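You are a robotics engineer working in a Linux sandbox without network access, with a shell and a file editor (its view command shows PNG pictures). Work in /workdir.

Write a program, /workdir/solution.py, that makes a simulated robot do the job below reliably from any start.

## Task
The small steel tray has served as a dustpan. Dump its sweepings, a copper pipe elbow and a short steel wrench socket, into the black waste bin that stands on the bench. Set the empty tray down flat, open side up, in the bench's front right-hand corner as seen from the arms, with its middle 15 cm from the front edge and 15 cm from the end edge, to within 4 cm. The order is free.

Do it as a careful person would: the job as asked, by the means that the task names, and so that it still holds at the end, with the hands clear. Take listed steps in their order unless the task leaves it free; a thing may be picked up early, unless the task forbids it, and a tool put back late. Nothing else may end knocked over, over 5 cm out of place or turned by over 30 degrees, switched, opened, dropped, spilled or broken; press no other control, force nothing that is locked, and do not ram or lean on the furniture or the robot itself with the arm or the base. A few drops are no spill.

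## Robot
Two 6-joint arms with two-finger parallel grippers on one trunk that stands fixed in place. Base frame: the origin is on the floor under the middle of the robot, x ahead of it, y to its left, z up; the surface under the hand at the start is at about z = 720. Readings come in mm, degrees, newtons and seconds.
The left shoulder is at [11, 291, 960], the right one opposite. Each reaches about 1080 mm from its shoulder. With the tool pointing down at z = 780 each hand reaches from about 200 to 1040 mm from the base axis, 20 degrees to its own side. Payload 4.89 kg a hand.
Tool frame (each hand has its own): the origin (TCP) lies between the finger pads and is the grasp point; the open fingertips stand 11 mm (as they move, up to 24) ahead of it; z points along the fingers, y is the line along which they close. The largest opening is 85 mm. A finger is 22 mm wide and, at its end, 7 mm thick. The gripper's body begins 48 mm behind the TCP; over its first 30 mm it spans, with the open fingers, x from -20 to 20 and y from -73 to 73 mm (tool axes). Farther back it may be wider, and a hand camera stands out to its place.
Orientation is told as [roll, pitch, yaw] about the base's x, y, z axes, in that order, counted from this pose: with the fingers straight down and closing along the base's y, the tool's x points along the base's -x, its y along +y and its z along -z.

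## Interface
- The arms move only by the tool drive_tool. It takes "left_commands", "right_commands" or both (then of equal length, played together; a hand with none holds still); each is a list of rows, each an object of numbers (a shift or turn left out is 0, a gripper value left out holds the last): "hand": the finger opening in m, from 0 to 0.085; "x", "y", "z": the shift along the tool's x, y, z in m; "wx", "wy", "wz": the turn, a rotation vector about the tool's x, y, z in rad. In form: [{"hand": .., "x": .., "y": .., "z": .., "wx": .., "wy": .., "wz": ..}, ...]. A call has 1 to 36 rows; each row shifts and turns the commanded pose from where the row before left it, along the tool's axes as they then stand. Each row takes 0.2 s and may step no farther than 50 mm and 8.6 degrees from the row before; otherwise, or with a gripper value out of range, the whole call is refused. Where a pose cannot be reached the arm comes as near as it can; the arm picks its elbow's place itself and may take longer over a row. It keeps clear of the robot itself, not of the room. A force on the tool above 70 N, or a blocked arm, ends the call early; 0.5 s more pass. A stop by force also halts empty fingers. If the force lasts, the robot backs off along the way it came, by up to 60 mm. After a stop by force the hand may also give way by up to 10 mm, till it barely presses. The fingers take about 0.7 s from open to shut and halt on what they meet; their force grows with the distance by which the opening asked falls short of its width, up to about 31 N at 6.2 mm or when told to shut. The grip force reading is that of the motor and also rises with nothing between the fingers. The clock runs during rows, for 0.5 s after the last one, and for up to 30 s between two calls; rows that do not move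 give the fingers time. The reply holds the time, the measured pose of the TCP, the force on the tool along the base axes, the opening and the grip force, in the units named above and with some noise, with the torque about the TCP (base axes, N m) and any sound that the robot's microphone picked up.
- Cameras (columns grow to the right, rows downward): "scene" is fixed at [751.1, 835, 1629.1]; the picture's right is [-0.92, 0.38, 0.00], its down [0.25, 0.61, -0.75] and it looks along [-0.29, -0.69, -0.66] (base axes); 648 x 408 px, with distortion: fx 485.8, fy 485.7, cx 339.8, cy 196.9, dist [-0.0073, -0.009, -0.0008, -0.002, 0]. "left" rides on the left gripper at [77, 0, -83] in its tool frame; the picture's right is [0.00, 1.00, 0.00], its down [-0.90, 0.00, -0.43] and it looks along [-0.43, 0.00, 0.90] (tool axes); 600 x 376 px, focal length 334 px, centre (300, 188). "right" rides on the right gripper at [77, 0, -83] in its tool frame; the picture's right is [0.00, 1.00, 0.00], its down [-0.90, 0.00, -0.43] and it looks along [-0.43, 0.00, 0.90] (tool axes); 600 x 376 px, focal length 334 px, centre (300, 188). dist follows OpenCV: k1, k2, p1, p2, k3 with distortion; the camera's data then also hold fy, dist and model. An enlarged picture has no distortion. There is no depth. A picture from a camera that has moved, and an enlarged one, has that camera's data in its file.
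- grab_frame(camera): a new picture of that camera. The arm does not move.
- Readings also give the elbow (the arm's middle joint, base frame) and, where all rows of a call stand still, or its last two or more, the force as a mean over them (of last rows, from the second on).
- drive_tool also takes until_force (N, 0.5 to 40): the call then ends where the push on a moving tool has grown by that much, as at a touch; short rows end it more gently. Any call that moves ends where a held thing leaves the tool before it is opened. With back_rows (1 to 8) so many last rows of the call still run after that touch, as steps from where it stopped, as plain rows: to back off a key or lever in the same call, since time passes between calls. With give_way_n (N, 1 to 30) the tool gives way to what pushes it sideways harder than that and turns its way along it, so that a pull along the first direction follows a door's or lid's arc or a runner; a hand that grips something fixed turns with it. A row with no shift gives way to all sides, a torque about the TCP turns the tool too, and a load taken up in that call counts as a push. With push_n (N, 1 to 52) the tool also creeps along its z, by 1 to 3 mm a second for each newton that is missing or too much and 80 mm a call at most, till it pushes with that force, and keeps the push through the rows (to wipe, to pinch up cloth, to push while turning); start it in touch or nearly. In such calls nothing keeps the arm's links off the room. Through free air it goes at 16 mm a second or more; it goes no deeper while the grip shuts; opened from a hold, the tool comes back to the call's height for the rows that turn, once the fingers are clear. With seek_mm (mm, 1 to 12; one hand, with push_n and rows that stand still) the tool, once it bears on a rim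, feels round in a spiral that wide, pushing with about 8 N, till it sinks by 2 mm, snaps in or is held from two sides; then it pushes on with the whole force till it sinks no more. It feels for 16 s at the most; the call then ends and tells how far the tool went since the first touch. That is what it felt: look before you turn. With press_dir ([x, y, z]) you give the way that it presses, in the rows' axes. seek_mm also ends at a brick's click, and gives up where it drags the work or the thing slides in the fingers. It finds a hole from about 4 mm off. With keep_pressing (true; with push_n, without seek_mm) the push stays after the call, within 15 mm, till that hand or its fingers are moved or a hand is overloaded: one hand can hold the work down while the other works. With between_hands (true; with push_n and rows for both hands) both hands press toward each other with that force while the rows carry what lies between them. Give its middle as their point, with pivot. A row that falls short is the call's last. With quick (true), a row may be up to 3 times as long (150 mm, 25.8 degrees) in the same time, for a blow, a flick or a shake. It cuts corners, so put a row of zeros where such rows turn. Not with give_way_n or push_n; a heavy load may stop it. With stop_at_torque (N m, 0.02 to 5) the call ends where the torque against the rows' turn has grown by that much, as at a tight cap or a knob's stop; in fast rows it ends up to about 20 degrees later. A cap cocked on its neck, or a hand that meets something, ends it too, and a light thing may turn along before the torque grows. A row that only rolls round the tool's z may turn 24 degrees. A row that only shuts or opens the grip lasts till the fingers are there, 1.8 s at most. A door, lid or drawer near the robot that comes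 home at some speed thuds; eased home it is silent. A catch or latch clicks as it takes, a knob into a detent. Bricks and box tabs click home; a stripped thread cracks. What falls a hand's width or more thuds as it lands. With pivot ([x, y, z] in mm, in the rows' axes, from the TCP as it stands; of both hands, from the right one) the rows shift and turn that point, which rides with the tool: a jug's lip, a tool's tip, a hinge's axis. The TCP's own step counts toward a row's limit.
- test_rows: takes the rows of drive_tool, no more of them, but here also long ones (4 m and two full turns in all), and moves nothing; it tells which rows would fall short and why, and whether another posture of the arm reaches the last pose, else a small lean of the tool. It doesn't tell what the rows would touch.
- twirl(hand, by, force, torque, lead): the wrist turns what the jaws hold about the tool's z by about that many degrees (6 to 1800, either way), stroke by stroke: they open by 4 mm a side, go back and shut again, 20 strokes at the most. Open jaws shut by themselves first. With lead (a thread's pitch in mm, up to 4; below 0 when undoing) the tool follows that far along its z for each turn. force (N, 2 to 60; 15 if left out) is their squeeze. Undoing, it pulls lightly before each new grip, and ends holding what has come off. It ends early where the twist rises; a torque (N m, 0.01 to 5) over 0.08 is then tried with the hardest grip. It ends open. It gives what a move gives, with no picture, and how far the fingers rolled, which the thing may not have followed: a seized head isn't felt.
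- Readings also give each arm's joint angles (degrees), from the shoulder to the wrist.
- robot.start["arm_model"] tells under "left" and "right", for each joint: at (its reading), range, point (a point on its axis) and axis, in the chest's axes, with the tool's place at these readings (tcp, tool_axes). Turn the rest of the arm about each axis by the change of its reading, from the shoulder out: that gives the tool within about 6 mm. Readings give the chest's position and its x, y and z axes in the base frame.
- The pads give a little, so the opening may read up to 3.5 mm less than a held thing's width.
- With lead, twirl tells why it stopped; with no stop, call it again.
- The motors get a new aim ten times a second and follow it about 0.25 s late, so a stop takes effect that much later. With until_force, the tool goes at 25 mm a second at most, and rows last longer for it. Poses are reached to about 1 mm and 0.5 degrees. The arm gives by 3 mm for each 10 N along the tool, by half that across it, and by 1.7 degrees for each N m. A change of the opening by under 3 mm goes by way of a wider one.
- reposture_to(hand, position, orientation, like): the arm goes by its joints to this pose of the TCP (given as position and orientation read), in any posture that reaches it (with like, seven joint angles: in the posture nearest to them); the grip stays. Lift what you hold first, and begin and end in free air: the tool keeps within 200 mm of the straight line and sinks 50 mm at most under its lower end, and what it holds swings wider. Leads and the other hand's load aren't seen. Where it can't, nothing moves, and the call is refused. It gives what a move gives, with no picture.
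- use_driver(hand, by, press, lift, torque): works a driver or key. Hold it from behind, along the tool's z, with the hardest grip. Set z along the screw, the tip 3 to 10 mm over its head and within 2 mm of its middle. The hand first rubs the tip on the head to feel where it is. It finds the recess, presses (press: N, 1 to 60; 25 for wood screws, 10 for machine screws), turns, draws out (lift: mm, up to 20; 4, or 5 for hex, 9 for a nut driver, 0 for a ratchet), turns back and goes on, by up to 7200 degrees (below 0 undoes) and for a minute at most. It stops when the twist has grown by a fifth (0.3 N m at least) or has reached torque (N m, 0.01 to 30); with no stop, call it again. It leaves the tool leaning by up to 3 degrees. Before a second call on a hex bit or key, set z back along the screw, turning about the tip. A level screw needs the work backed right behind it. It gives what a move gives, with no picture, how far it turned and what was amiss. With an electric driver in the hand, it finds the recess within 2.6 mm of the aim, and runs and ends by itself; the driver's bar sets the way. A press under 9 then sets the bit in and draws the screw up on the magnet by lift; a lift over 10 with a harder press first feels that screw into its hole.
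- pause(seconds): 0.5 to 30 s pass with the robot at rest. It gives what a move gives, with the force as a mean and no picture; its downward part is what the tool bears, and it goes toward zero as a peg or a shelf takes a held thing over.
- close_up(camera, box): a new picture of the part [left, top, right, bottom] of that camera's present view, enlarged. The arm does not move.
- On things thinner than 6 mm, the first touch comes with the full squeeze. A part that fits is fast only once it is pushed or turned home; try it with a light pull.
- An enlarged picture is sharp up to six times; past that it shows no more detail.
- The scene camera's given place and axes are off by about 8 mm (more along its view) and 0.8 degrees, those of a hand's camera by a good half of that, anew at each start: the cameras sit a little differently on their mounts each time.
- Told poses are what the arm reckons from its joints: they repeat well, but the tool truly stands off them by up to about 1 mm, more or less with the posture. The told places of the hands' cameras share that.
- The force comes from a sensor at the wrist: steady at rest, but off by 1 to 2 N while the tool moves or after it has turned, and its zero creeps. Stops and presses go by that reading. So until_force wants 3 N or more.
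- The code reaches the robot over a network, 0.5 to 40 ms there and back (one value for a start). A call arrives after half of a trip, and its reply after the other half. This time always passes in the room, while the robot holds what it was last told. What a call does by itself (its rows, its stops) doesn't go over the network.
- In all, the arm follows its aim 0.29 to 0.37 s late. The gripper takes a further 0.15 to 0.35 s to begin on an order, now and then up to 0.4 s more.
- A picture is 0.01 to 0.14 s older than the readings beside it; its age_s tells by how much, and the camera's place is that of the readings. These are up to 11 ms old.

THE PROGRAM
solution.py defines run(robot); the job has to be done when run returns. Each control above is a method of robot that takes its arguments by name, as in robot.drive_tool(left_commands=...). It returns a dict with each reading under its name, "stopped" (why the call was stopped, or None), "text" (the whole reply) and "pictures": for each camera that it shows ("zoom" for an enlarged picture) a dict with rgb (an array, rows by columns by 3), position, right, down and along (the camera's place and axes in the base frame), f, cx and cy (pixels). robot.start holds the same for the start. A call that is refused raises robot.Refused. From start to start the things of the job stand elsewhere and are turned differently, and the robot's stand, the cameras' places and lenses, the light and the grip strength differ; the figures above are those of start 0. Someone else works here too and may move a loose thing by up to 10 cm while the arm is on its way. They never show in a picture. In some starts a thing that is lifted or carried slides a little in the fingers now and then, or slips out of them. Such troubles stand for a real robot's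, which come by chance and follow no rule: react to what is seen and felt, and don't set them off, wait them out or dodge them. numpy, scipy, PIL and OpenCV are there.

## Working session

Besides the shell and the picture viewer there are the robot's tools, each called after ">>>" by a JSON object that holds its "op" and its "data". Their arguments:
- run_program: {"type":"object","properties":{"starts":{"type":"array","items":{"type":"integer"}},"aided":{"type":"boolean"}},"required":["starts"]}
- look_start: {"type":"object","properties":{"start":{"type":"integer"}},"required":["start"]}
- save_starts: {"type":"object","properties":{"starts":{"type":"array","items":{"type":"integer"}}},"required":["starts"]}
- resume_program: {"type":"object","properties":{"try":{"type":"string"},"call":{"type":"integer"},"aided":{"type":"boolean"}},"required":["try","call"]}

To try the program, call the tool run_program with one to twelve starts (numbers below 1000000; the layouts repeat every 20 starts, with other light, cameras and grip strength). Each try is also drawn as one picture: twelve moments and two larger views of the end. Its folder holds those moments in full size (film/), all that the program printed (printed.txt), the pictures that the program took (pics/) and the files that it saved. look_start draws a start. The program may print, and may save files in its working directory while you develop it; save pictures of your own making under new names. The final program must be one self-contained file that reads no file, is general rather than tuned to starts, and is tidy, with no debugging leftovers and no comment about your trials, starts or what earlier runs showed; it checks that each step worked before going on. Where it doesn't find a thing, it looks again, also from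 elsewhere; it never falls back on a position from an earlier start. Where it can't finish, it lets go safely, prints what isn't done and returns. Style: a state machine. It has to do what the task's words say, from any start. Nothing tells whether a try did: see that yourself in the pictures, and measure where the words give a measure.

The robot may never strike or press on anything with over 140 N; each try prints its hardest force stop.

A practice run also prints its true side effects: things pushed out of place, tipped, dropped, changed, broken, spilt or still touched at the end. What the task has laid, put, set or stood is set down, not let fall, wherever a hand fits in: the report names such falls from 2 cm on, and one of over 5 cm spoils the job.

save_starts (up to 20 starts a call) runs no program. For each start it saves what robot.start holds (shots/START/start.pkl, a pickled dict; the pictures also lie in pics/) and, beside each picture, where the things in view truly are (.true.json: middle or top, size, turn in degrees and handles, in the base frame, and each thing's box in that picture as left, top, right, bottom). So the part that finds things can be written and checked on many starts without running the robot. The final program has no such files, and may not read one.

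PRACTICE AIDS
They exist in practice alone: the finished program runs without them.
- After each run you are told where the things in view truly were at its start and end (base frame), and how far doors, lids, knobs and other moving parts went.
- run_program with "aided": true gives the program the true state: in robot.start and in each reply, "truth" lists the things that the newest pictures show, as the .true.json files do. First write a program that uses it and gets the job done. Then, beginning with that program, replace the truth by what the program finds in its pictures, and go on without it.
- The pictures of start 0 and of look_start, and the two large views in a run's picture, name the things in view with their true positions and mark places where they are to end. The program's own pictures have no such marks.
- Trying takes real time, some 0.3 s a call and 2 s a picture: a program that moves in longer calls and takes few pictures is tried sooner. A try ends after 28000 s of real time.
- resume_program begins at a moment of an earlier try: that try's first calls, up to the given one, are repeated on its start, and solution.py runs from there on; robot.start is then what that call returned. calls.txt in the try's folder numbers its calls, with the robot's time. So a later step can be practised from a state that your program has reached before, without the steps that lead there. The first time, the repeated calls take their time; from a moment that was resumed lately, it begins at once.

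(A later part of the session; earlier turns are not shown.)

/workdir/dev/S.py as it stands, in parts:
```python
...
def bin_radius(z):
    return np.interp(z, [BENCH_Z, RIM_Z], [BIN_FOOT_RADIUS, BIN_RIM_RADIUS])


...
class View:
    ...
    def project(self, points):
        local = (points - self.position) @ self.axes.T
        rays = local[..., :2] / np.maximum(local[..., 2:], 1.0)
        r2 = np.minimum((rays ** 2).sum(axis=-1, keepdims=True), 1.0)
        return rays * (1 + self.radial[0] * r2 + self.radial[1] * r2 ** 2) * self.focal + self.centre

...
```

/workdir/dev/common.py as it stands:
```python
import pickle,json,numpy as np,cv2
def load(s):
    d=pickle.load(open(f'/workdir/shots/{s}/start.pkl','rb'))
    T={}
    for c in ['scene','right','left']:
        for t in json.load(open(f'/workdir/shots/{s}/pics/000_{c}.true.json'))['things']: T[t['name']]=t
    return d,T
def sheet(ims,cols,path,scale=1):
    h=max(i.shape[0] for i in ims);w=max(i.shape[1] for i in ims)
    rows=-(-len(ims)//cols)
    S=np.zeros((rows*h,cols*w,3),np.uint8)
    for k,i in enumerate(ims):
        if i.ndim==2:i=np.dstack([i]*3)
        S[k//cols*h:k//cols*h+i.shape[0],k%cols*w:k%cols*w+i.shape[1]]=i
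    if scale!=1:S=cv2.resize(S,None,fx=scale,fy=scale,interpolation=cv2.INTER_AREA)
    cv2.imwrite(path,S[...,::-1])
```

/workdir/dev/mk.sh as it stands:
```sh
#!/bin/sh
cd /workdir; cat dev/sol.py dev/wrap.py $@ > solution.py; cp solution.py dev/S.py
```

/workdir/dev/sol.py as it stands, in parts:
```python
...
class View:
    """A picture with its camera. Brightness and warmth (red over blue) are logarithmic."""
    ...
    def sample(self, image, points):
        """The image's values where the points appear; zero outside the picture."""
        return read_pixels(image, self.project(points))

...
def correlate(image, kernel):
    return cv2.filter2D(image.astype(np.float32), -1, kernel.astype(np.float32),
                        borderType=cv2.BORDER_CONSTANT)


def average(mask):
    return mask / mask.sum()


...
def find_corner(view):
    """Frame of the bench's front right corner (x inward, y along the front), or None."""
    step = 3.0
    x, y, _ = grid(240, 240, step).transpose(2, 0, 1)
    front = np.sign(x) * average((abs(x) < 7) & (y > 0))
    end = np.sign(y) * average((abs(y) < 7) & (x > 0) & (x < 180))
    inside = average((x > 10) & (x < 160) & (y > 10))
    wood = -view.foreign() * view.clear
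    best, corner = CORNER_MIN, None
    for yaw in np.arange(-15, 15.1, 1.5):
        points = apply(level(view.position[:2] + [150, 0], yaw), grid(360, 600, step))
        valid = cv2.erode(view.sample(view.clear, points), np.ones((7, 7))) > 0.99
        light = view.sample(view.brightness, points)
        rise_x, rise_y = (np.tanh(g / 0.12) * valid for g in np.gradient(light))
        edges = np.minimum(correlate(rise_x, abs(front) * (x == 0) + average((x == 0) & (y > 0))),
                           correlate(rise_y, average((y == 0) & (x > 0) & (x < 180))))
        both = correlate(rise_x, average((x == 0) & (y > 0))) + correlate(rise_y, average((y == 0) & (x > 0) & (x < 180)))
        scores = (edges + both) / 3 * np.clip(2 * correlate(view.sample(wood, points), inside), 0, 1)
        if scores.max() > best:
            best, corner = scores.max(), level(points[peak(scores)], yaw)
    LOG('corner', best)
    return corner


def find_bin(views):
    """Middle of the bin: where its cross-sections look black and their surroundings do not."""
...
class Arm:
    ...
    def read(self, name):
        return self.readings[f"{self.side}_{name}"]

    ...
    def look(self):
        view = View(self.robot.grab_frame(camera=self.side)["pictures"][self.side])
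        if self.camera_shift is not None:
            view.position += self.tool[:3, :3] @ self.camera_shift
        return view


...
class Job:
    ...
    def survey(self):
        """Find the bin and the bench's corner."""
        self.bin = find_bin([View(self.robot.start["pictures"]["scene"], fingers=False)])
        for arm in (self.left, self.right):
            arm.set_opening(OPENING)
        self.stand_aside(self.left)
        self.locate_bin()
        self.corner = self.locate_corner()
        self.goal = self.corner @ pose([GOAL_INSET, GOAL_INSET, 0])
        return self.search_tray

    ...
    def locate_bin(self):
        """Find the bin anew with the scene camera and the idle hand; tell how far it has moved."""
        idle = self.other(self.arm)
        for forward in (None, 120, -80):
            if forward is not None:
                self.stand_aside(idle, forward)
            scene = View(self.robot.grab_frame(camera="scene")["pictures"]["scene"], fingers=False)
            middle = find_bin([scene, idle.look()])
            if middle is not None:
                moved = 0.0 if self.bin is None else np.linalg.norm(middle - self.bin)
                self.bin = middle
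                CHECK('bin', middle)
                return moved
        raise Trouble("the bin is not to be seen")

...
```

View /workdir/dev/show.png

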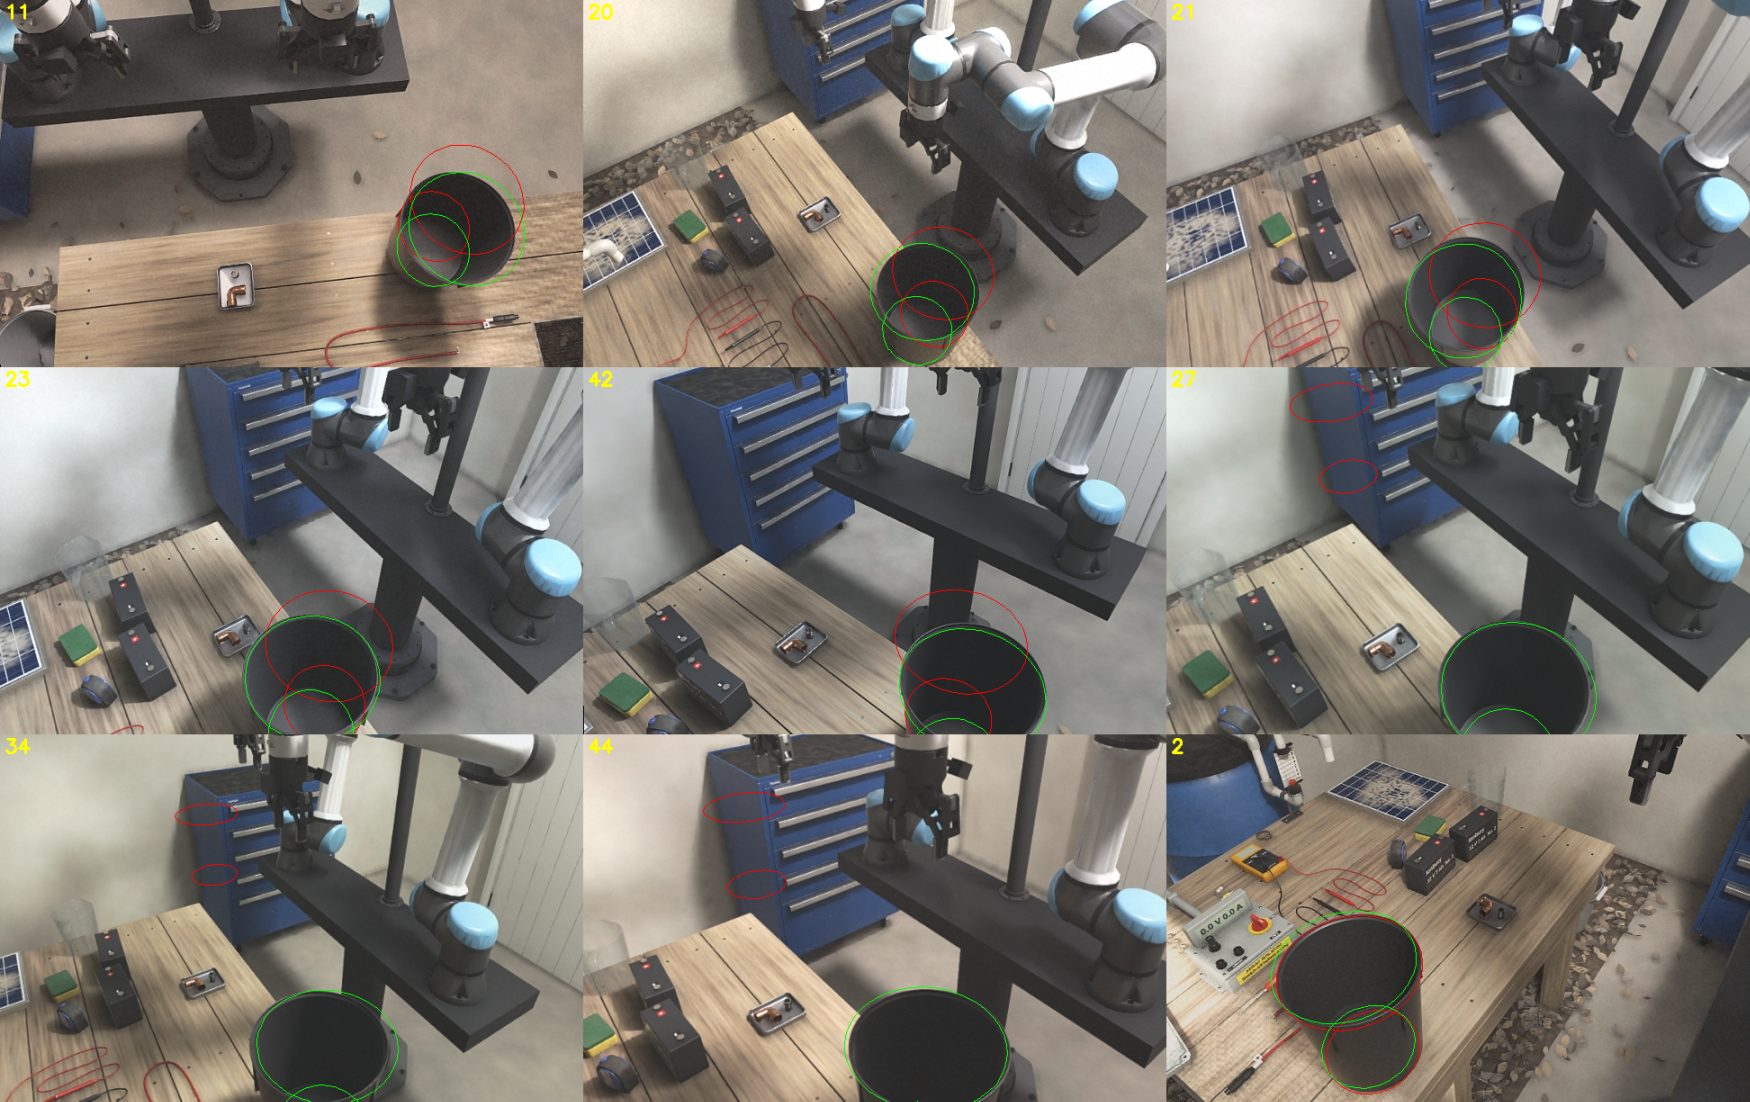

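```bash
cd /workdir/dev && python3 - <<'E'
s=open('sol.py').read()
s=s.replace('''        self.bin = find_bin([View(self.robot.start["pictures"]["scene"], fingers=False)])
''','')
s=s.replace('''            scene = View(self.robot.grab_frame(camera="scene")["pictures"]["scene"], fingers=False)
            middle = find_bin([scene, idle.look()])''','''            middle = find_bin([idle.look()])''')
s=s.replace('''    front = np.sign(x) * average((abs(x) < 7) & (y > 0))
    end = np.sign(y) * average((abs(y) < 7) & (x > 0) & (x < 180))
''','''    front = average((x == 0) & (y > 0))
    end = average((y == 0) & (x > 0) & (x < 180))
''')
a=s.index("        edges = np.minimum(correlate(rise_x"); b=s.index("        if scores.max() > best:")
s=s[:a]+'''        edges = np.array([correlate(rise_x, front), correlate(rise_y, end)])
        on_wood = np.clip(2 * correlate(view.sample(wood, points), inside), 0, 1)
        scores = on_wood * (edges.min(axis=0) + edges.sum(axis=0)) / 3
'''+s[b:]
open('sol.py','w').write(s)
E
./mk.sh
```

```text
(no output)
```

>>> {"op": "run_program", "data": {"starts": [0,2,17], "aided": true}}

```text
start 0: the program ran to its end; ended at 297 s after 196 calls; force stops 0; side effects: none; picture: runs/009_start0/film.png
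truly, at the start (base frame, mm): copper elbow middle [684.0, -70.0, 736.0], turned -90.0 degrees; waste bin middle [620.0, 411.0, 855.0], turned -18.0 degrees; socket middle [632.0, -70.0, 738.0], turned -90.0 degrees; screw tray middle [660.0, -70.0, 728.0], turned -90.0 degrees; plank bench top top [990.0, 90.0, 720.0], turned -90.0 degrees
truly, at the end (base frame, mm): waste bin middle [620.0, 411.0, 855.0], turned -17.0 degrees; socket middle [661.0, 342.0, 732.0], turned 124.0 degrees; screw tray middle [648.0, -6.0, 728.0], turned -91.0 degrees; plank bench top top [990.0, 90.0, 720.0], turned -90.0 degrees
The tray slipped out of the fingers; looking for it.
The tray slipped out of the fingers; looking for it.
The tray slipped out of the fingers; looking for it.
The tray slipped out of the fingers; looking for it.
Gave up: the tray could not be kept in the fingers.
Not done: the elbow has not been seen in the bin.
Not done: the socket has not been seen in the bin.
Not done: the empty tray has not been set down in the corner.

start 2: the program ran to its end; ended at 117 s after 76 calls; force stops 0; side effects: none; picture: runs/009_start2/film.png
truly, at the start (base frame, mm): copper elbow middle [734.0, -20.0, 736.0], turned -90.0 degrees; waste bin middle [700.0, 435.0, 855.0], turned -94.0 degrees; socket middle [682.0, -20.0, 738.0], turned -90.0 degrees; screw tray middle [710.0, -20.0, 728.0], turned -90.0 degrees; plank bench top top [1040.0, 140.0, 720.0], turned -90.0 degrees
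truly, at the end (base frame, mm): copper elbow middle [705.0, 439.0, 737.0], turned -106.0 degrees; waste bin middle [699.0, 437.0, 855.0], turned -94.0 degrees; socket middle [668.0, 370.0, 733.0], turned -14.0 degrees; screw tray middle [712.0, -314.0, 728.0], turned -88.0 degrees; plank bench top top [1040.0, 140.0, 720.0], turned -90.0 degrees
Done: the elbow and the socket are in the bin, and the empty tray stands in the corner.

start 17: the program ran to its end; ended at 60 s after 38 calls; force stops 0; side effects: none; picture: runs/009_start17/film.png
truly, at the start (base frame, mm): copper elbow middle [634.0, 30.0, 736.0], turned -90.0 degrees; waste bin middle [607.0, 227.0, 855.0], turned 1.0 degrees; socket middle [582.0, 30.0, 738.0], turned -90.0 degrees; screw tray middle [610.0, 30.0, 728.0], turned -90.0 degrees; plank bench top top [940.0, 190.0, 720.0], turned -90.0 degrees
truly, at the end (base frame, mm): copper elbow middle [588.0, 233.0, 737.0], turned -102.0 degrees; waste bin middle [607.0, 227.0, 855.0], turned 1.0 degrees; socket middle [617.0, 170.0, 732.0], turned -170.0 degrees; screw tray middle [613.0, -272.0, 728.0], turned -90.0 degrees; plank bench top top [940.0, 190.0, 720.0], turned -90.0 degrees
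Done: the elbow and the socket are in the bin, and the empty tray stands in the corner.
```

```bash
cd /workdir/runs; ls -d 00[7-9]*; cut -c1-170 009_start17/log.txt; echo; grep -v '^    t' 009_start0/log.txt | cut -c1-150 | head -150
```

```text
009_start0
009_start17
009_start2
STATE survey
    t 1.6 left 1 [ 514.2  222.7 1215.2] [ 7.8 -1.1  0.  80.5 79.3 90.   7.7] 11.9  
    t 3.4 right 1 [ 370.3 -115.1 1310.1] [26.5 -5.4  0.  69.8 64.4 90.  26.5] 11.9  
    t 7.1 left 11 [ 441.5  720.2 1320.5] [ -68.9   11.5    0.    51.3   33.8   62.  -140. ] 11.9  
bin 0.85
  ERR bin [-1.  1.] [606. 228.]
corner 0.85
    t 10.2 right 8 [ 540.8 -301.1 1025. ] [-1.7  5.8  0.  99.3 95.  90.3 -1.7] 12.2  
corner 0.72
  ERR corner [-12.2  -6.5] 0.0 [ 452.8 -421.5]
STATE search_tray
    t 12.8 right 6 [ 569.6  -40.3 1116.8] [24.6 17.8  0.  73.  90.6 90.1 24.6] 12.2  
spot 0.78
    t 14.6 right 5 [617.8  31.4 897.3] [ 28.2  35.9   0.   78.9 114.8  90.   28.3] 11.9  
fingers 0.54 [-6  5]
spot 0.81
fit 0.33
clutter [2298 1731 1126]
  ERR tray [-8.2  0.   0. ] yaw -0.36 tilt 0.0 0 [601.8  30.  728. ]
STATE decide
pour right -1 0 -10
STATE grasp
bin 0.84
  ERR bin [-1.  1.] [606. 228.]
    t 16.5 right 5 [616.1 -13.7 785.7] [ 30.1  41.1   0.  106.3 174.1 104.5  26.9] 12.2  
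    t 19.4 right 12 [615.8 -13.5 750.4] [ 30.1  45.3   0.  106.  178.1 104.6  27. ] 11.9  stopped in row 12 (right hand): the force on the tool changed by as mu
touch True -0.88
    t 20.2 right 1 [614.5 -14.1 751.5] [ 30.2  45.1   0.  106.  177.4 104.9  27. ] 12.2  
    t 21.6 right 1 [614.5 -14.1 751.6] [ 30.2  45.1   0.  106.  177.4 104.9  26.9] 2.8  
held 0.3 [-2.3  0.2 -0.4  0.3 -1.1]
  ERR held [-9.7  0.8 -0.2] yaw -0.26 tilt 2.33 0 [600.3  29.8 727.8]
STATE lift
    t 24.6 right 11 [ 616.1  -41.3 1087.4] [ 28.   13.3   0.   96.  138.2 104.6  25. ] 2.8  
held 0.24 [ 3.2  1.   4.5 -2.8  1.8]
  ERR held [-4.6 -2.3  0.5] yaw 0.34 tilt 5.34 2 [ 608.4   -0.3 1063.5]
STATE pour
bin 0.85
  ERR bin [-1.  1.] [606. 228.]
pour right -1 0 -10
    t 27.0 right 7 [ 649.7  191.8 1084.2] [ 36.2  36.    0.   61.2 123.9  87.4  -2.6] 2.8  
bin 0.82
  ERR bin [-1.  1.] [606. 228.]
held 0.22 [-3.1  1.4 -0.8  1.  -0.8]
  ERR held [-8.6 -6.   0.2] yaw -0.09 tilt 6.17 3 [ 608.4  216.  1062.2]
pour right -1 0 -10
    t 32.1 right 21 [ 556.3  254.9 1076.3] [  46.    50.8    0.    84.9  232.7   95.3 -150.2] 2.8 thud, thud 
    t 36.7 right 20 [ 655.6  190.5 1085.8] [ 35.7  34.5   0.   66.6 133.8  86.8  -2.8] 2.8  
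    t 38.7 right 7 [ 613.6  -42.  1086.1] [ 27.8  12.6   0.   97.8 140.9 103.8  24.8] 2.8  
STATE carry_to_corner
    t 41.8 right 12 [ 615.3 -316.9  786.7] [ -4.7  33.3   0.  132.5 198.6  86.7  -3. ] 2.8  
held 0.37 [-1.2 -1.5 -0.7  0.4 -0.1]
  ERR held [-10.9   0.8   1.2] yaw 0.63 tilt 3.26 3 [ 602.1 -272.2  765.2]
    t 42.8 right 1 [ 616.7 -314.6  765.9] [ -3.1  36.3   0.  130.8 198.5  89.7  -3.6] 2.8  
    t 44.6 right 8 [ 617.3 -315.2  752.6] [ -3.3  38.4   0.  130.5 200.   89.3  -3.6] 2.8  stopped in row 6 (right hand): the force on the tool changed by as muc
down 1.67
  ERR release [-10.    0.5   0.7] yaw 0.12 tilt 0.28 1 [ 603.  -271.5  729.7]
    t 46.2 right 1 [ 617.3 -315.2  752.7] [ -3.3  38.5   0.  130.5 200.1  89.4  -3.6] 11.9  
    t 47.2 right 2 [ 616.7 -314.8  817.2] [ -3.2  27.3   0.  131.2 189.7  89.4  -3.5] 11.9  
STATE look_again
    t 48.6 right 4 [ 617.9 -271.   897.1] [  1.5  19.2   0.  105.4 124.4  90.    1.5] 11.9  
spot 0.91
spot 0.4
fit 0.41
clutter [183   0   0]
  ERR tray [-7.4  1.2  0. ] yaw 0.41 tilt 0.0 0 [ 605.6 -270.8  728. ]
STATE decide
STATE check_bin
    t 51.6 right 11 [ 438.6 -448.1 1320.3] [ -50.   -11.     0.    76.    36.    55.3 -135. ] 11.9  
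    t 55.6 left 13 [ 623.5  228.7 1076.5] [ 5.5 16.9  0.  78.5 87.4 89.3  5.4] 11.9  
STATE finish
    t 59.8 left 13 [ 442.4  719.2 1319.7] [ -66.3   13.9    0.    47.    32.6   66.6 -143.5] 11.9  
END ('copper elbow', [588.0, 233.0, 737.0], 173) ('socket', [617.0, 170.0, 732.0], 90) ('screw tray', [613.0, -272.0, 728.0], 0) ('waste bin', [607.0, 227.0, 855.0], 0)

STATE survey
bin 0.78
  ERR bin [-8. 21.] [612. 432.]
corner 0.93
corner 0.63
  ERR corner [-1.3 -5.3] 0.0 [ 513.7 -520.3]
STATE search_tray
spot 0.84
spot 0.32
fingers 0.65 [-12   9]
spot 0.88
fit 0.54
clutter [2318 1763 1236]
  ERR tray [-0.5  0.7  0. ] yaw 0.21 tilt 0.0 0 [659.5 -69.3 728. ]
STATE decide
pour right -1 55 -10
STATE grasp
bin 0.77
  ERR bin [-8. 21.] [612. 432.]
touch True -0.28
held 0.36 [ 0.5 -0.3  0.2  0.8 -2.6]
  ERR held [ 0.3  1.5 -2.1] yaw -0.3 tilt 0.65 0 [660.3 -68.5 725.9]
STATE lift
STATE recover
STATE search_tray
spot 0.84
spot 0.32
spot 0.88
fit 0.53
clutter [2226 1679 1173]
  ERR tray [-0.7  1.2  0. ] yaw 0.34 tilt 0.0 0 [658.3 -69.8 728. ]
STATE decide
pour right -1 55 -10
STATE grasp
bin 0.76
  ERR bin [-8. 21.] [612. 432.]
touch True -0.48
held 0.36 [ 0.9  0.3  1.2  0.4 -1.5]
  ERR held [ 0.8  0.8 -1.6] yaw 0.25 tilt 1.06 0 [659.8 -69.2 726.4]
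STATE lift
held 0.32 [-0.4  0.6 -0.2 -1.9 -2.5]
  ERR held [-1.2 -0.6 -1.4] yaw 0.25 tilt 1.31 1 [ 629.8  207.4 1060.6]
STATE pour
bin 0.76
  ERR bin [-8. 21.] [612. 432.]
pour right -1 55 -10
bin 0.75
  ERR bin [-8. 21.] [612. 432.]
held 0.32 [-1.1  2.3 -0.7  0.6 -1.3]
  ERR held [-1.9 -0.1 -0.9] yaw 0.17 tilt 1.57 0 [ 582.1  382.9 1064.1]
pour right -1 55 -10
STATE carry_to_corner
held 0.45 [ 6.3  2.5  0.2  0.4 -2.3]
  ERR held [-0.5  0.4 -1.4] yaw 0.46 tilt 7.69 9 [ 665.5 -369.6  759.6]
down -0.22
  ERR release [-0.8  0.6 -1.2] yaw 0.05 tilt 0.23 1 [ 664.2 -370.4  727.8]
STATE look_again
spot 0.92
spot 0.41
fit 0.53
clutter [377 123   0]
  ERR tray [-0.6  0.4  0. ] yaw -0.49 tilt 0.0 0 [ 664.4 -370.6  728. ]
STATE decide
pour right -1 55 -10
STATE grasp
bin 0.78
  ERR bin [-8. 21.] [612. 432.]
touch True -0.58
held 0.36 [-1.3 -0.3 -0.7  1.  -3.1]
  ERR held [-1.2  1.2 -1.7] yaw 0.5 tilt 1.51 0 [ 663.8 -369.8  726.3]
STATE lift
held 0.35 [-0.3  1.2  1.3  0.5 -3. ]
  ERR held [-0.5  0.7 -3.1] yaw -0.1 tilt 1.86 2 [ 625.5  206.7 1060.9]
STATE pour
bin 0.76
  ERR bin [-8. 21.] [612. 432.]
pour right -1 55 -10
bin 0.77
  ERR bin [-8. 21.] [612. 432.]
held 0.37 [-1.6  1.8 -0.7  0.7 -1.4]
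  ERR held [-2.4 -0.1 -0.9] yaw -0.22 tilt 1.52 1 [ 584.6  379.9 1065.1]
pour right -1 55 -10
STATE put_back
held 0.42 [ 2.5  2.   0.6  0.4 -2.4]
  ERR held [-0.8  1.4 -1.5] yaw 0.37 tilt 4.1 6 [ 666.2 -371.6  761.5]
down -0.85
  ERR release [-0.8  1.  -1.8] yaw 0.32 tilt 0.13 1 [ 665.2 -371.   727.2]
STATE look_again
spot 0.92
spot 0.42
fit 0.53
clutter [373 117   0]
  ERR tray [-0.9  0.4  0. ] yaw 0.21 tilt 0.0 0 [ 665.1 -371.6  728. ]
STATE decide
pour right -1 55 -10
STATE grasp
bin 0.78
  ERR bin [-8. 21.] [612. 432.]
touch True -0.58
held 0.36 [-1.6  0.4 -0.1  0.8 -2.1]
  ERR held [-2.3  1.7 -1.1] yaw 0.3 tilt 1.51 0 [ 663.7 -371.3  726.9]
STATE lift
held 0.33 [-0.6  2.4  1.7  0.5 -1.3]
  ERR held [-0.8  0.5 -2.1] yaw 0.1 tilt 2.27 1 [ 631.2  209.5 1057.9]
STATE pour
bin 0.77
  ERR bin [-8. 21.] [612. 432.]
pour right -1 55 -10
bin 0.76
  ERR bin [-8. 21.] [612. 432.]
held 0.36 [ 5.9  1.5  3.4  0.7 -4.7]
  ERR held [-0.5  1.4 -2.1] yaw 0.51 tilt 6.72 7 [ 587.5  384.4 1057.9]
STATE put_back
STATE recover
STATE search_tray
spot 0.92
spot 0.33
spot 0.95
fit 0.55
clutter [272   1   0]
  ERR tray [-0.4  0.5  0. ] yaw 0.13 tilt 0.0 0 [641.6 -76.5 728. ]
STATE decide
STATE grasp
bin 0.78
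  ERR bin [-8. 21.] [612. 432.]
touch True -0.68
held 0.36 [-0.9 -0.3 -0.6  0.6 -2.2]
  ERR held [-1.2  1.6 -1.3] yaw -0.1 tilt 1.24 0 [640.8 -76.4 726.7]
STATE carry_to_corner
held 0.38 [-1.1  0.6 -0.   0.3 -2.6]
  ERR held [-0.5  1.4 -2.5] yaw 0.15 tilt 0.73 1 [ 664.5 -370.6  761.5]
down -2.41
  ERR release [-0.6  0.7 -2.4] yaw 0.06 tilt 0.04 0 [ 664.4 -370.3  725.6]
STATE look_again
spot 0.92
spot 0.41
fit 0.52
clutter [379 140   0]
  ERR tray [-0.5  0.2  0. ] yaw -0.31 tilt 0.0 0 [ 664.5 -370.8  728. ]
STATE decide
pour right -1 55 -10
STATE grasp
bin 0.77
  ERR bin [-8. 21.] [612. 432.]
touch True -0.58
held 0.35 [-1.4  0.1 -0.5  0.2 -2.2]
  ERR held [-2.5  0.9 -1.2] yaw 0.3 tilt 1.53 0 [ 663.5 -370.1  726.8]
STATE lift
held 0.31 [-0.8  2.9  0.8  0.8 -0.9]
  ERR held [-1.9  1.3 -1.3] yaw 0.0 tilt 2.95 1 [ 626.1  206.3 1061.7]
```

View /workdir/runs/009_start2/film.png

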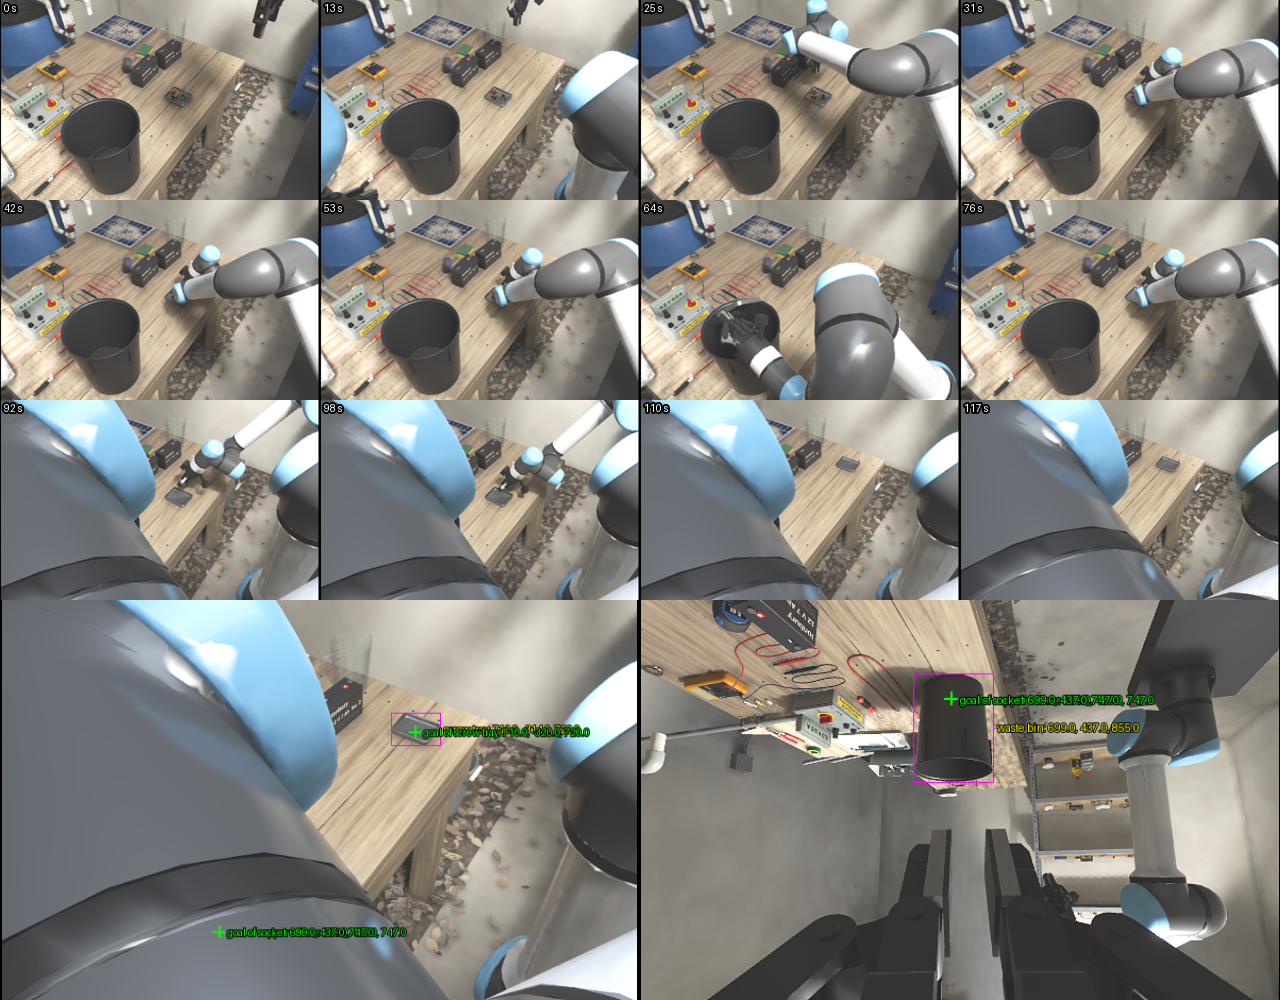

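```bash
cd /workdir/runs; cut -c1-170 009_start2/log.txt | sed -n 15,140p; ls 009_start0 | head -30; ls 009_start0/pics | head -30
```

```text
    t 14.4 right 5 [718.5 -18.5 897.7] [ 21.4  43.1   0.   66.4 109.5  90.   21.4] 11.8  
fingers 0.65 [ 9 -7]
spot 0.87
fit 0.61
clutter [2438 1841 1318]
  ERR tray [-2.7 -0.7  0. ] yaw 0.63 tilt 0.0 0 [707.3 -20.7 728. ]
STATE decide
pour left -1 0 -10
    t 19.0 right 14 [ 441.3 -449.8 1319.8] [ -53.1  -10.5    0.    77.6   30.9   50.9 -139.6] 12.2  
    t 23.6 left 19 [723.  -21.4 897.4] [ 24.   46.7   0.   59.9 106.6  90.   23.8] 12.2  
fingers 0.66 [12 19]
spot 0.83
fit 0.56
clutter [2406 1800 1226]
  ERR tray [-4.5  0.4  0. ] yaw 0.23 tilt 0.0 0 [705.5 -19.6 728. ]
STATE decide
pour left -1 0 -10
STATE grasp
bin 0.8
  ERR bin [-4. -9.] [696. 426.]
    t 26.7 left 5 [719.7 -62.9 785.9] [ 31.2  52.3   0.   81.  159.4 105.1  28.1] 12.2  
    t 29.8 left 12 [719.6 -63.3 749.2] [ 31.2  55.8   0.   80.6 162.5 105.1  28.1] 12.2  stopped in row 12 (left hand): the force on the tool changed by as muc
touch True -2.08
    t 30.6 left 1 [719.8 -63.4 750.2] [ 31.3  55.8   0.   80.8 163.1 105.3  27.5] 12.2  
    t 32.2 left 1 [719.8 -63.4 750.2] [ 31.3  55.8   0.   80.8 163.1 105.3  27.6] 2.7  
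held 0.29 [ 1.3 -0.6  2.  -0.8  0. ]
  ERR held [-1.8 -0.4 -1.1] yaw -0.05 tilt 1.73 0 [708.2 -20.4 726.9]
STATE lift
    t 35.5 left 13 [ 713.6  159.6 1086.6] [ 12.8  16.2   0.   91.  135.3  95.8  11.9] 2.7  
held 0.15 [ 2.  -1.   1.3 -2.6  1.4]
  ERR held [-2.6 -2.5  1.6] yaw 0.42 tilt 0.77 2 [ 700.4  200.5 1064.6]
STATE pour
bin 0.82
  ERR bin [-4. -9.] [696. 426.]
STATE put_back
    t 38.7 left 11 [718.1 -61.3 785.6] [ 30.6  51.7   0.   81.2 158.1 103.2  28.1] 2.7  
held 0.24 [ 2.4  0.1  3.6 -1.4  1.1]
  ERR held [-0.8 -1.5 -0.2] yaw 0.24 tilt 1.32 3 [707.2 -19.5 761.8]
    t 39.7 left 1 [716.4 -62.3 764.9] [ 30.9  53.7   0.   80.3 157.8 103.7  28.2] 2.7  
    t 41.5 left 8 [717.6 -61.8 751.8] [ 30.9  55.    0.   80.3 159.4 103.8  28.1] 2.7  stopped in row 7 (left hand): the force on the tool changed by as much
down 0.85
  ERR release [-0.6 -1.6 -1.1] yaw 0.2 tilt 0.1 1 [706.4 -19.6 728.9]
    t 42.7 left 1 [717.  -61.  751.9] [ 30.8  54.9   0.   80.5 159.6 103.8  28.1] 12.2  
    t 43.7 left 2 [717.1 -61.1 816.7] [ 30.8  48.9   0.   80.5 153.6 103.8  28. ] 12.2  
STATE look_again
    t 45.2 left 4 [720.3 -20.  897.5] [ 24.   46.3   0.   60.6 106.8  90.1  24.2] 12.2  
spot 0.83
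fit 0.54
clutter [2424 1810 1267]
  ERR tray [-4.1 -0.1  0. ] yaw 0.18 tilt 0.0 0 [701.9 -18.1 728. ]
STATE decide
pour left -1 0 -10
STATE grasp
bin 0.8
  ERR bin [-4. -9.] [696. 426.]
    t 48.8 left 5 [715.4 -62.  785. ] [ 31.3  52.    0.   81.9 160.2 105.   27.9] 12.2  
    t 51.8 left 12 [716.2 -62.2 749.1] [ 31.3  55.5   0.   81.4 163.2 105.1  27.8] 12.2  stopped in row 12 (left hand): the force on the tool changed by as muc
touch True -2.18
    t 52.6 left 1 [715.5 -61.6 750.1] [ 31.3  55.3   0.   81.7 163.3 105.   27.8] 12.2  
    t 53.8 left 1 [715.6 -61.5 750.2] [ 31.3  55.3   0.   81.7 163.3 105.   27.8] 2.7  
held 0.28 [ 2.  -0.2  2.5 -1.1  1.1]
  ERR held [-1.5 -0.9 -0.7] yaw 0.05 tilt 2.11 0 [704.5 -18.9 727.3]
STATE lift
    t 57.2 left 13 [ 711.6  157.7 1085.4] [ 13.1  16.3   0.   90.7 134.4  96.1  12.1] 2.7  
held 0.15 [-0.  -0.9  1.5  2.3 -1.2]
  ERR held [-2.9  2.6 -1.1] yaw 0.45 tilt 2.11 2 [ 698.1  203.6 1061.9]
STATE pour
bin 0.83
  ERR bin [-4. -9.] [696. 426.]
pour left -1 0 -10
    t 59.2 left 6 [ 698.8  364.1 1088.6] [-11.2   6.2   0.  103.2 137.5  79.4 -17.6] 2.7  
bin 0.9
  ERR bin [-4. -9.] [696. 426.]
held 0.21 [-0.   1.5  0.9 -2.2  0.6]
  ERR held [-3.5 -1.3 -0.8] yaw -0.25 tilt 2.34 1 [ 692.5  406.7 1064.2]
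pour left -1 0 -10
    t 64.2 left 21 [ 685.2  478.3 1074.4] [-34.3  37.    0.  120.6 261.   45.2 158.2] 2.7 thud, thud 
    t 68.8 left 20 [ 700.5  367.9 1086.3] [-10.8   6.6   0.  103.4 138.6  81.1 -17.9] 2.7  
    t 70.6 left 6 [ 711.5  159.  1084.9] [ 13.7  16.1   0.   92.1 137.5  98.2  10.9] 2.7  
STATE carry_to_corner
STATE put_back
    t 73.4 left 11 [715.2 -60.5 786.2] [ 31.7  52.    0.   81.4 158.8 106.5  27.7] 2.7  
held 0.28 [-1.8 -0.9  0.7  1.1 -2.7]
  ERR held [-4.2  1.  -2. ] yaw 0.25 tilt 3.01 1 [701.8 -15.  763. ]
    t 74.4 left 1 [715.  -62.4 768.1] [ 31.4  53.7   0.   82.8 164.6 105.3  28.1] 2.7  
    t 76.3 left 8 [714.8 -62.6 751.5] [ 31.5  55.4   0.   82.5 165.9 105.4  28.1] 2.7  stopped in row 7 (left hand): the force on the tool changed by as much
down -1.99
  ERR release [-4.   0.8 -3. ] yaw 0.27 tilt 0.18 1 [702.  -18.2 726. ]
    t 77.5 left 1 [714.9 -62.6 751.7] [ 31.5  55.4   0.   82.5 165.9 105.4  28.1] 12.2  
    t 78.5 left 2 [713.7 -62.3 816.1] [ 31.5  49.    0.   83.2 160.2 105.3  28.1] 12.2  
STATE look_again
    t 80.0 left 4 [717.  -17.7 897.5] [ 23.9  45.6   0.   61.9 107.6  90.   24.2] 12.2  
spot 0.91
fit 0.58
clutter [304   9   0]
  ERR tray [-3.9 -0.5  0. ] yaw 0.37 tilt 0.0 0 [702.1 -19.5 728. ]
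STATE decide
    t 85.5 left 19 [ 441.3  719.1 1321.3] [ -67.2    3.2    0.    60.5   50.7   65.1 -119.1] 12.2  
    t 89.7 right 14 [713.8 -17.8 898.1] [ 21.4  42.5   0.   67.4 109.8  89.6  21.3] 12.2  
spot 0.94
fit 0.65
clutter [216   0   0]
  ERR tray [-2.1 -1.4  0. ] yaw 0.7 tilt 0.0 0 [703.9 -20.4 728. ]
STATE decide
STATE grasp
bin 0.95
  ERR bin [-21.  31.] [678. 468.]
STATE decide
STATE grasp
bin 0.95
  ERR bin [-21.  31.] [678. 468.]
    t 92.5 right 5 [717.7 -62.5 784.8] [ 21.5  45.5   0.   96.9 170.7 100.1  18.3] 11.8  
    t 95.6 right 12 [718.7 -63.7 749.8] [ 21.4  49.3   0.   96.6 174.2 100.   18.1] 11.8  stopped in row 12 (right hand): the force on the tool changed by as mu
touch True -1.48
    t 96.4 right 1 [717.8 -64.2 750.8] [ 21.5  49.2   0.   96.8 174.4 100.5  18. ] 11.8  
    t 97.8 right 1 [717.8 -64.2 750.8] [ 21.5  49.2   0.   96.8 174.4 100.5  18.1] 2.7  
held 0.32 [ 1.9 -0.1  0.8 -0.  -0.1]
  ERR held [-1.6  0.2 -1.6] yaw -0.24 tilt 2.05 0 [704.4 -20.8 726.4]
STATE carry_to_corner
    t 100.7 right 11 [ 722.2 -356.4  786.6] [ -7.8  37.5   0.  113.9 179.5  85.6  -8. ] 2.7  
held 0.33 [-1.6 -0.4 -1.9  0.  -2.1]
  ERR held [-4.5  0.9 -1.3] yaw 0.4 tilt 3.36 2 [ 704.5 -313.1  762.7]
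    t 101.7 right 1 [ 722.9 -356.1  767.3] [ -7.8  41.    0.  115.  187.1  85.3  -8.4] 2.7  
    t 103.5 right 8 [ 723.7 -355.9  751.4] [ -7.8  43.2   0.  114.6 188.8  85.4  -8.4] 2.7  stopped in row 7 (right hand): the force on the tool changed by as muc
down -1.63
  ERR release [-4.9  0.2 -2.6] yaw -0.26 tilt 0.33 0 [ 707.1 -312.8  726.4]
calls.txt
chk_01_bin.pkl
chk_02_corner.pkl
chk_03_tray.pkl
chk_04_bin.pkl
chk_05_held.pkl
chk_06_tray.pkl
chk_07_bin.pkl
chk_08_held.pkl
chk_09_held.pkl
chk_10_bin.pkl
chk_11_bin.pkl
chk_12_held.pkl
chk_13_held.pkl
chk_14_release.pkl
chk_15_tray.pkl
chk_16_bin.pkl
chk_17_held.pkl
chk_18_held.pkl
chk_19_bin.pkl
chk_20_bin.pkl
chk_21_held.pkl
chk_22_held.pkl
chk_23_release.pkl
chk_24_tray.pkl
chk_25_bin.pkl
chk_26_held.pkl
chk_27_held.pkl
chk_28_bin.pkl
chk_29_bin.pkl
000_left.json
000_left.png
000_right.json
000_right.png
000_scene.json
000_scene.png
005_left.json
005_left.png
007_right.json
007_right.png
010_right.json
010_right.png
012_right.json
012_right.png
013_left.json
013_left.png
019_right.json
019_right.png
024_right.json
024_right.png
026_right.json
026_right.png
027_left.json
027_left.png
034_right.json
034_right.png
036_right.json
036_right.png
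037_left.json
037_left.png
```

```bash
cd /workdir/dev; cat > vtray.py <<'E'
import sys,glob,pickle
from common import *; import S
from S import *
ims=[]
for f in sorted(sum([glob.glob(f'/workdir/runs/{p}*/chk_*_tray.pkl') for p in sys.argv[1:]],[]))[:48]:
    d=pickle.load(open(f,'rb')); p=d['pics'][0]; v=View(p)
    c=v.project(d['v'][:3,3]).astype(int)
    im=cv2.copyMakeBorder(p['rgb'],100,100,100,100,0)[c[1]:c[1]+200,c[0]+10:c[0]+190].copy()
    cv2.putText(im,f.split('/')[-2][9:]+' '+f.split('_')[-2],(2,14),0,0.5,(255,255,0),2); ims.append(im)
sheet(ims,8,'show.png',1)
E
python3 vtray.py 009
```

```text
(no output)
```

View /workdir/dev/show.png

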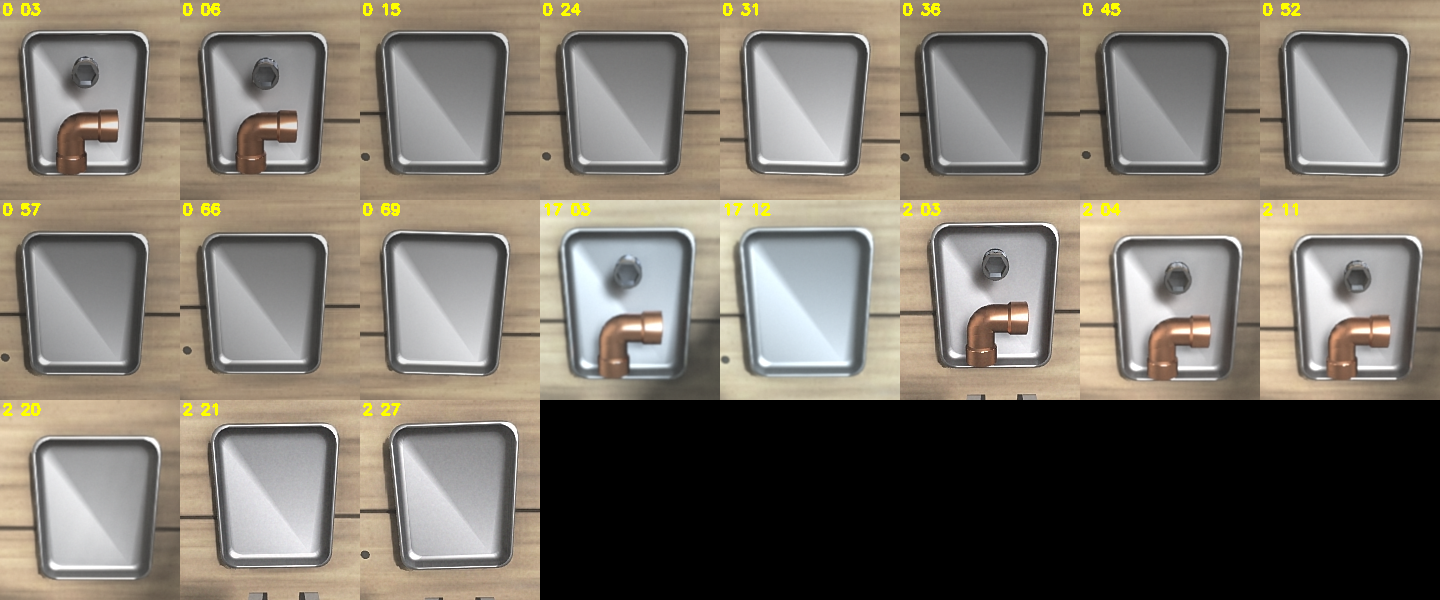

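```bash
cd /workdir/runs; grep -B7 'STATE recover' 009_start0/log.txt | cut -c1-200; grep 'ERR held' 009_start0/log.txt | awk '{print}' | sed 's/.*tilt//' | cut -c1-40 | paste - - - -; head -50 009_start0/calls.txt | cut -c1-150 | tail -38
```

```text
touch True -0.28
    t 22.0 right 1 [ 673.5 -112.4  751.8] [ 18.5  44.7   0.  108.4 181.9  98.9  15.6] 12.0  
    t 23.5 right 1 [ 674.4 -112.8  751.8] [ 18.5  44.7   0.  108.3 181.8  98.8  15.5] 2.8  
held 0.36 [ 0.5 -0.3  0.2  0.8 -2.6]
  ERR held [ 0.3  1.5 -2.1] yaw -0.3 tilt 0.65 0 [660.3 -68.5 725.9]
STATE lift
    t 25.6 right 14 [667.4 -34.5 869.5] [ 26.   34.2   0.  100.3 161.4 102.5  22.7] 0.0  stopped in row 8 (right hand): the held thing left the tool; the comma
STATE recover
--
bin 0.76
  ERR bin [-8. 21.] [612. 432.]
held 0.36 [ 5.9  1.5  3.4  0.7 -4.7]
  ERR held [-0.5  1.4 -2.1] yaw 0.51 tilt 6.72 7 [ 587.5  384.4 1057.9]
    t 121.4 right 6 [ 639.8  162.3 1091.9] [ 40.   36.7   0.   56.3 112.6 104.4  38.6] 3.1  
STATE put_back
    t 124.9 right 19 [ 666.8 -239.6  887. ] [  4.7  22.3   0.  114.5 160.9  91.    5.6] 0.0 thud stopped in row 15 (right hand): the held thing left the tool; the comm
STATE recover
--
  ERR held [-1.5  1.4 -1.7] yaw -0.19 tilt 3.05 4 [ 587.5  381.4 1060.3]
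pour right -1 55 -10
    t 205.1 right 21 [ 556.5  452.  1073.9] [  55.4   77.     0.    31.6  209.6  101.2 -150.2] 2.8  
    t 209.7 right 20 [ 628.5  361.4 1091.1] [ 45.5  62.2   0.   13.  102.8  87.9  -0.8] 2.8  
    t 211.7 right 6 [ 640.2  161.3 1088.6] [ 40.5  35.5   0.   60.6 118.9 106.4  38.2] 2.8  
STATE put_back
    t 216.1 right 19 [ 674.1 -367.2  814.8] [-10.3  29.9   0.  122.  179.1  83.6  -7.8] 0.0  stopped in row 19 (right hand): the held thing left the tool; the comm
STATE recover
--
touch True -0.48
    t 282.3 right 1 [ 682.5 -414.9  751.7] [-14.7  40.2   0.  121.7 191.2  83.1 -12.3] 12.0  
    t 283.6 right 1 [ 682.5 -414.9  751.6] [-14.8  40.2   0.  121.7 191.1  82.8 -12.8] 2.8  
held 0.36 [-1.3 -0.1 -0.2  0.7 -2.3]
  ERR held [-1.5  1.5 -1.4] yaw -0.15 tilt 1.29 0 [ 668.5 -370.5  726.6]
STATE lift
    t 288.2 right 21 [ 650.3   69.  1040. ] [ 35.2  28.6   0.   80.8 135.4 107.7  31.8] 0.0 thud stopped in row 20 (right hand): the held thing left the tool; the comm
STATE recover
 0.65 0 [660.3 -68.5 725.9]	 1.06 0 [659.8 -69.2 726.4]	 1.31 1 [ 629.8  207.4 1060.6]	 1.57 0 [ 582.1  382.9 1064.1]
 7.69 9 [ 665.5 -369.6  759.6]	 1.51 0 [ 663.8 -369.8  726.3]	 1.86 2 [ 625.5  206.7 1060.9]	 1.52 1 [ 584.6  379.9 1065.1]
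 4.1 6 [ 666.2 -371.6  761.5]	 1.51 0 [ 663.7 -371.3  726.9]	 2.27 1 [ 631.2  209.5 1057.9]	 6.72 7 [ 587.5  384.4 1057.9]
 1.24 0 [640.8 -76.4 726.7]	 0.73 1 [ 664.5 -370.6  761.5]	 1.53 0 [ 663.5 -370.1  726.8]	 2.95 1 [ 626.1  206.3 1061.7]
 1.27 3 [ 585.   381.7 1064.1]	 4.13 6 [ 666.5 -371.7  760.3]	 1.39 0 [ 665.5 -369.9  726.8]	 1.66 2 [ 628.8  207.2 1061.9]
 3.05 4 [ 587.5  381.4 1060.3]	 1.2 0 [ 658.1 -199.4  726.8]	 0.41 1 [ 664.5 -370.1  761.7]	 1.48 0 [ 662.6 -369.9  726.7]
 1.8 2 [ 630.9  208.1 1060.2]	 1.04 1 [ 584.1  380.  1064.8]	 4.7 10 [ 668.4 -370.7  764.4]	 1.29 0 [ 668.5 -370.5  726.6]
13 21.2 s drive_tool
14 22.0 s drive_tool
15 23.5 s drive_tool
16 23.5 s grab_frame
17 25.6 s drive_tool
18 26.9 s drive_tool
19 29.0 s drive_tool
20 29.0 s grab_frame
21 30.8 s drive_tool
22 30.8 s grab_frame
23 31.2 s grab_frame
24 33.0 s drive_tool
25 35.9 s drive_tool
26 36.8 s drive_tool
27 38.0 s drive_tool
28 38.1 s grab_frame
29 41.7 s drive_tool
30 41.7 s grab_frame
31 41.9 s grab_frame
32 43.9 s drive_tool
33 43.9 s grab_frame
34 44.0 s grab_frame
35 49.0 s drive_tool
36 53.7 s drive_tool
37 55.6 s drive_tool
38 60.2 s drive_tool
39 60.2 s grab_frame
40 61.2 s drive_tool
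41 63.2 s drive_tool
42 64.4 s drive_tool
43 65.5 s drive_tool
44 66.8 s drive_tool
45 66.8 s grab_frame
46 67.2 s grab_frame
47 69.0 s drive_tool
48 72.0 s drive_tool
49 72.9 s drive_tool
50 74.2 s drive_tool
```

```bash
cd /workdir/dev; cat > vbin.py <<'E'
import sys,glob,pickle
from common import *; import S
from S import *
ims=[];last=None
for f in sorted(sum([glob.glob(f'/workdir/runs/{p}*/chk_*_bin.pkl') for p in sys.argv[1:]],[])):
    d=pickle.load(open(f,'rb')); p=d['pics'][-1]; v=View(p)
    key=(f.split('/')[-2],tuple(np.round(p['along'],2)))
    if key==last: continue
    last=key
    im=p['rgb'].copy(); tr=[t['centre'] for t in d['truth'] or [] if t['name']=='waste bin']
    for c,col in [(d['v'],(255,0,0))]+[(t,(0,255,0)) for t in tr]:
        for z in (720,990):
            t=np.linspace(0,6.28,40); q=v.project(np.c_[c[0]+bin_radius(z)*np.cos(t),c[1]+bin_radius(z)*np.sin(t),0*t+z])
            cv2.polylines(im,[q.astype(np.int32)],True,col,1)
    cv2.putText(im,f.split('/')[-2][9:]+' '+f.split('_')[-2],(2,14),0,0.5,(255,255,0),2); ims.append(im)
sheet(ims[:12],3,'show.png',0.9)
E
python3 vbin.py 009
```

```text
(no output)
```

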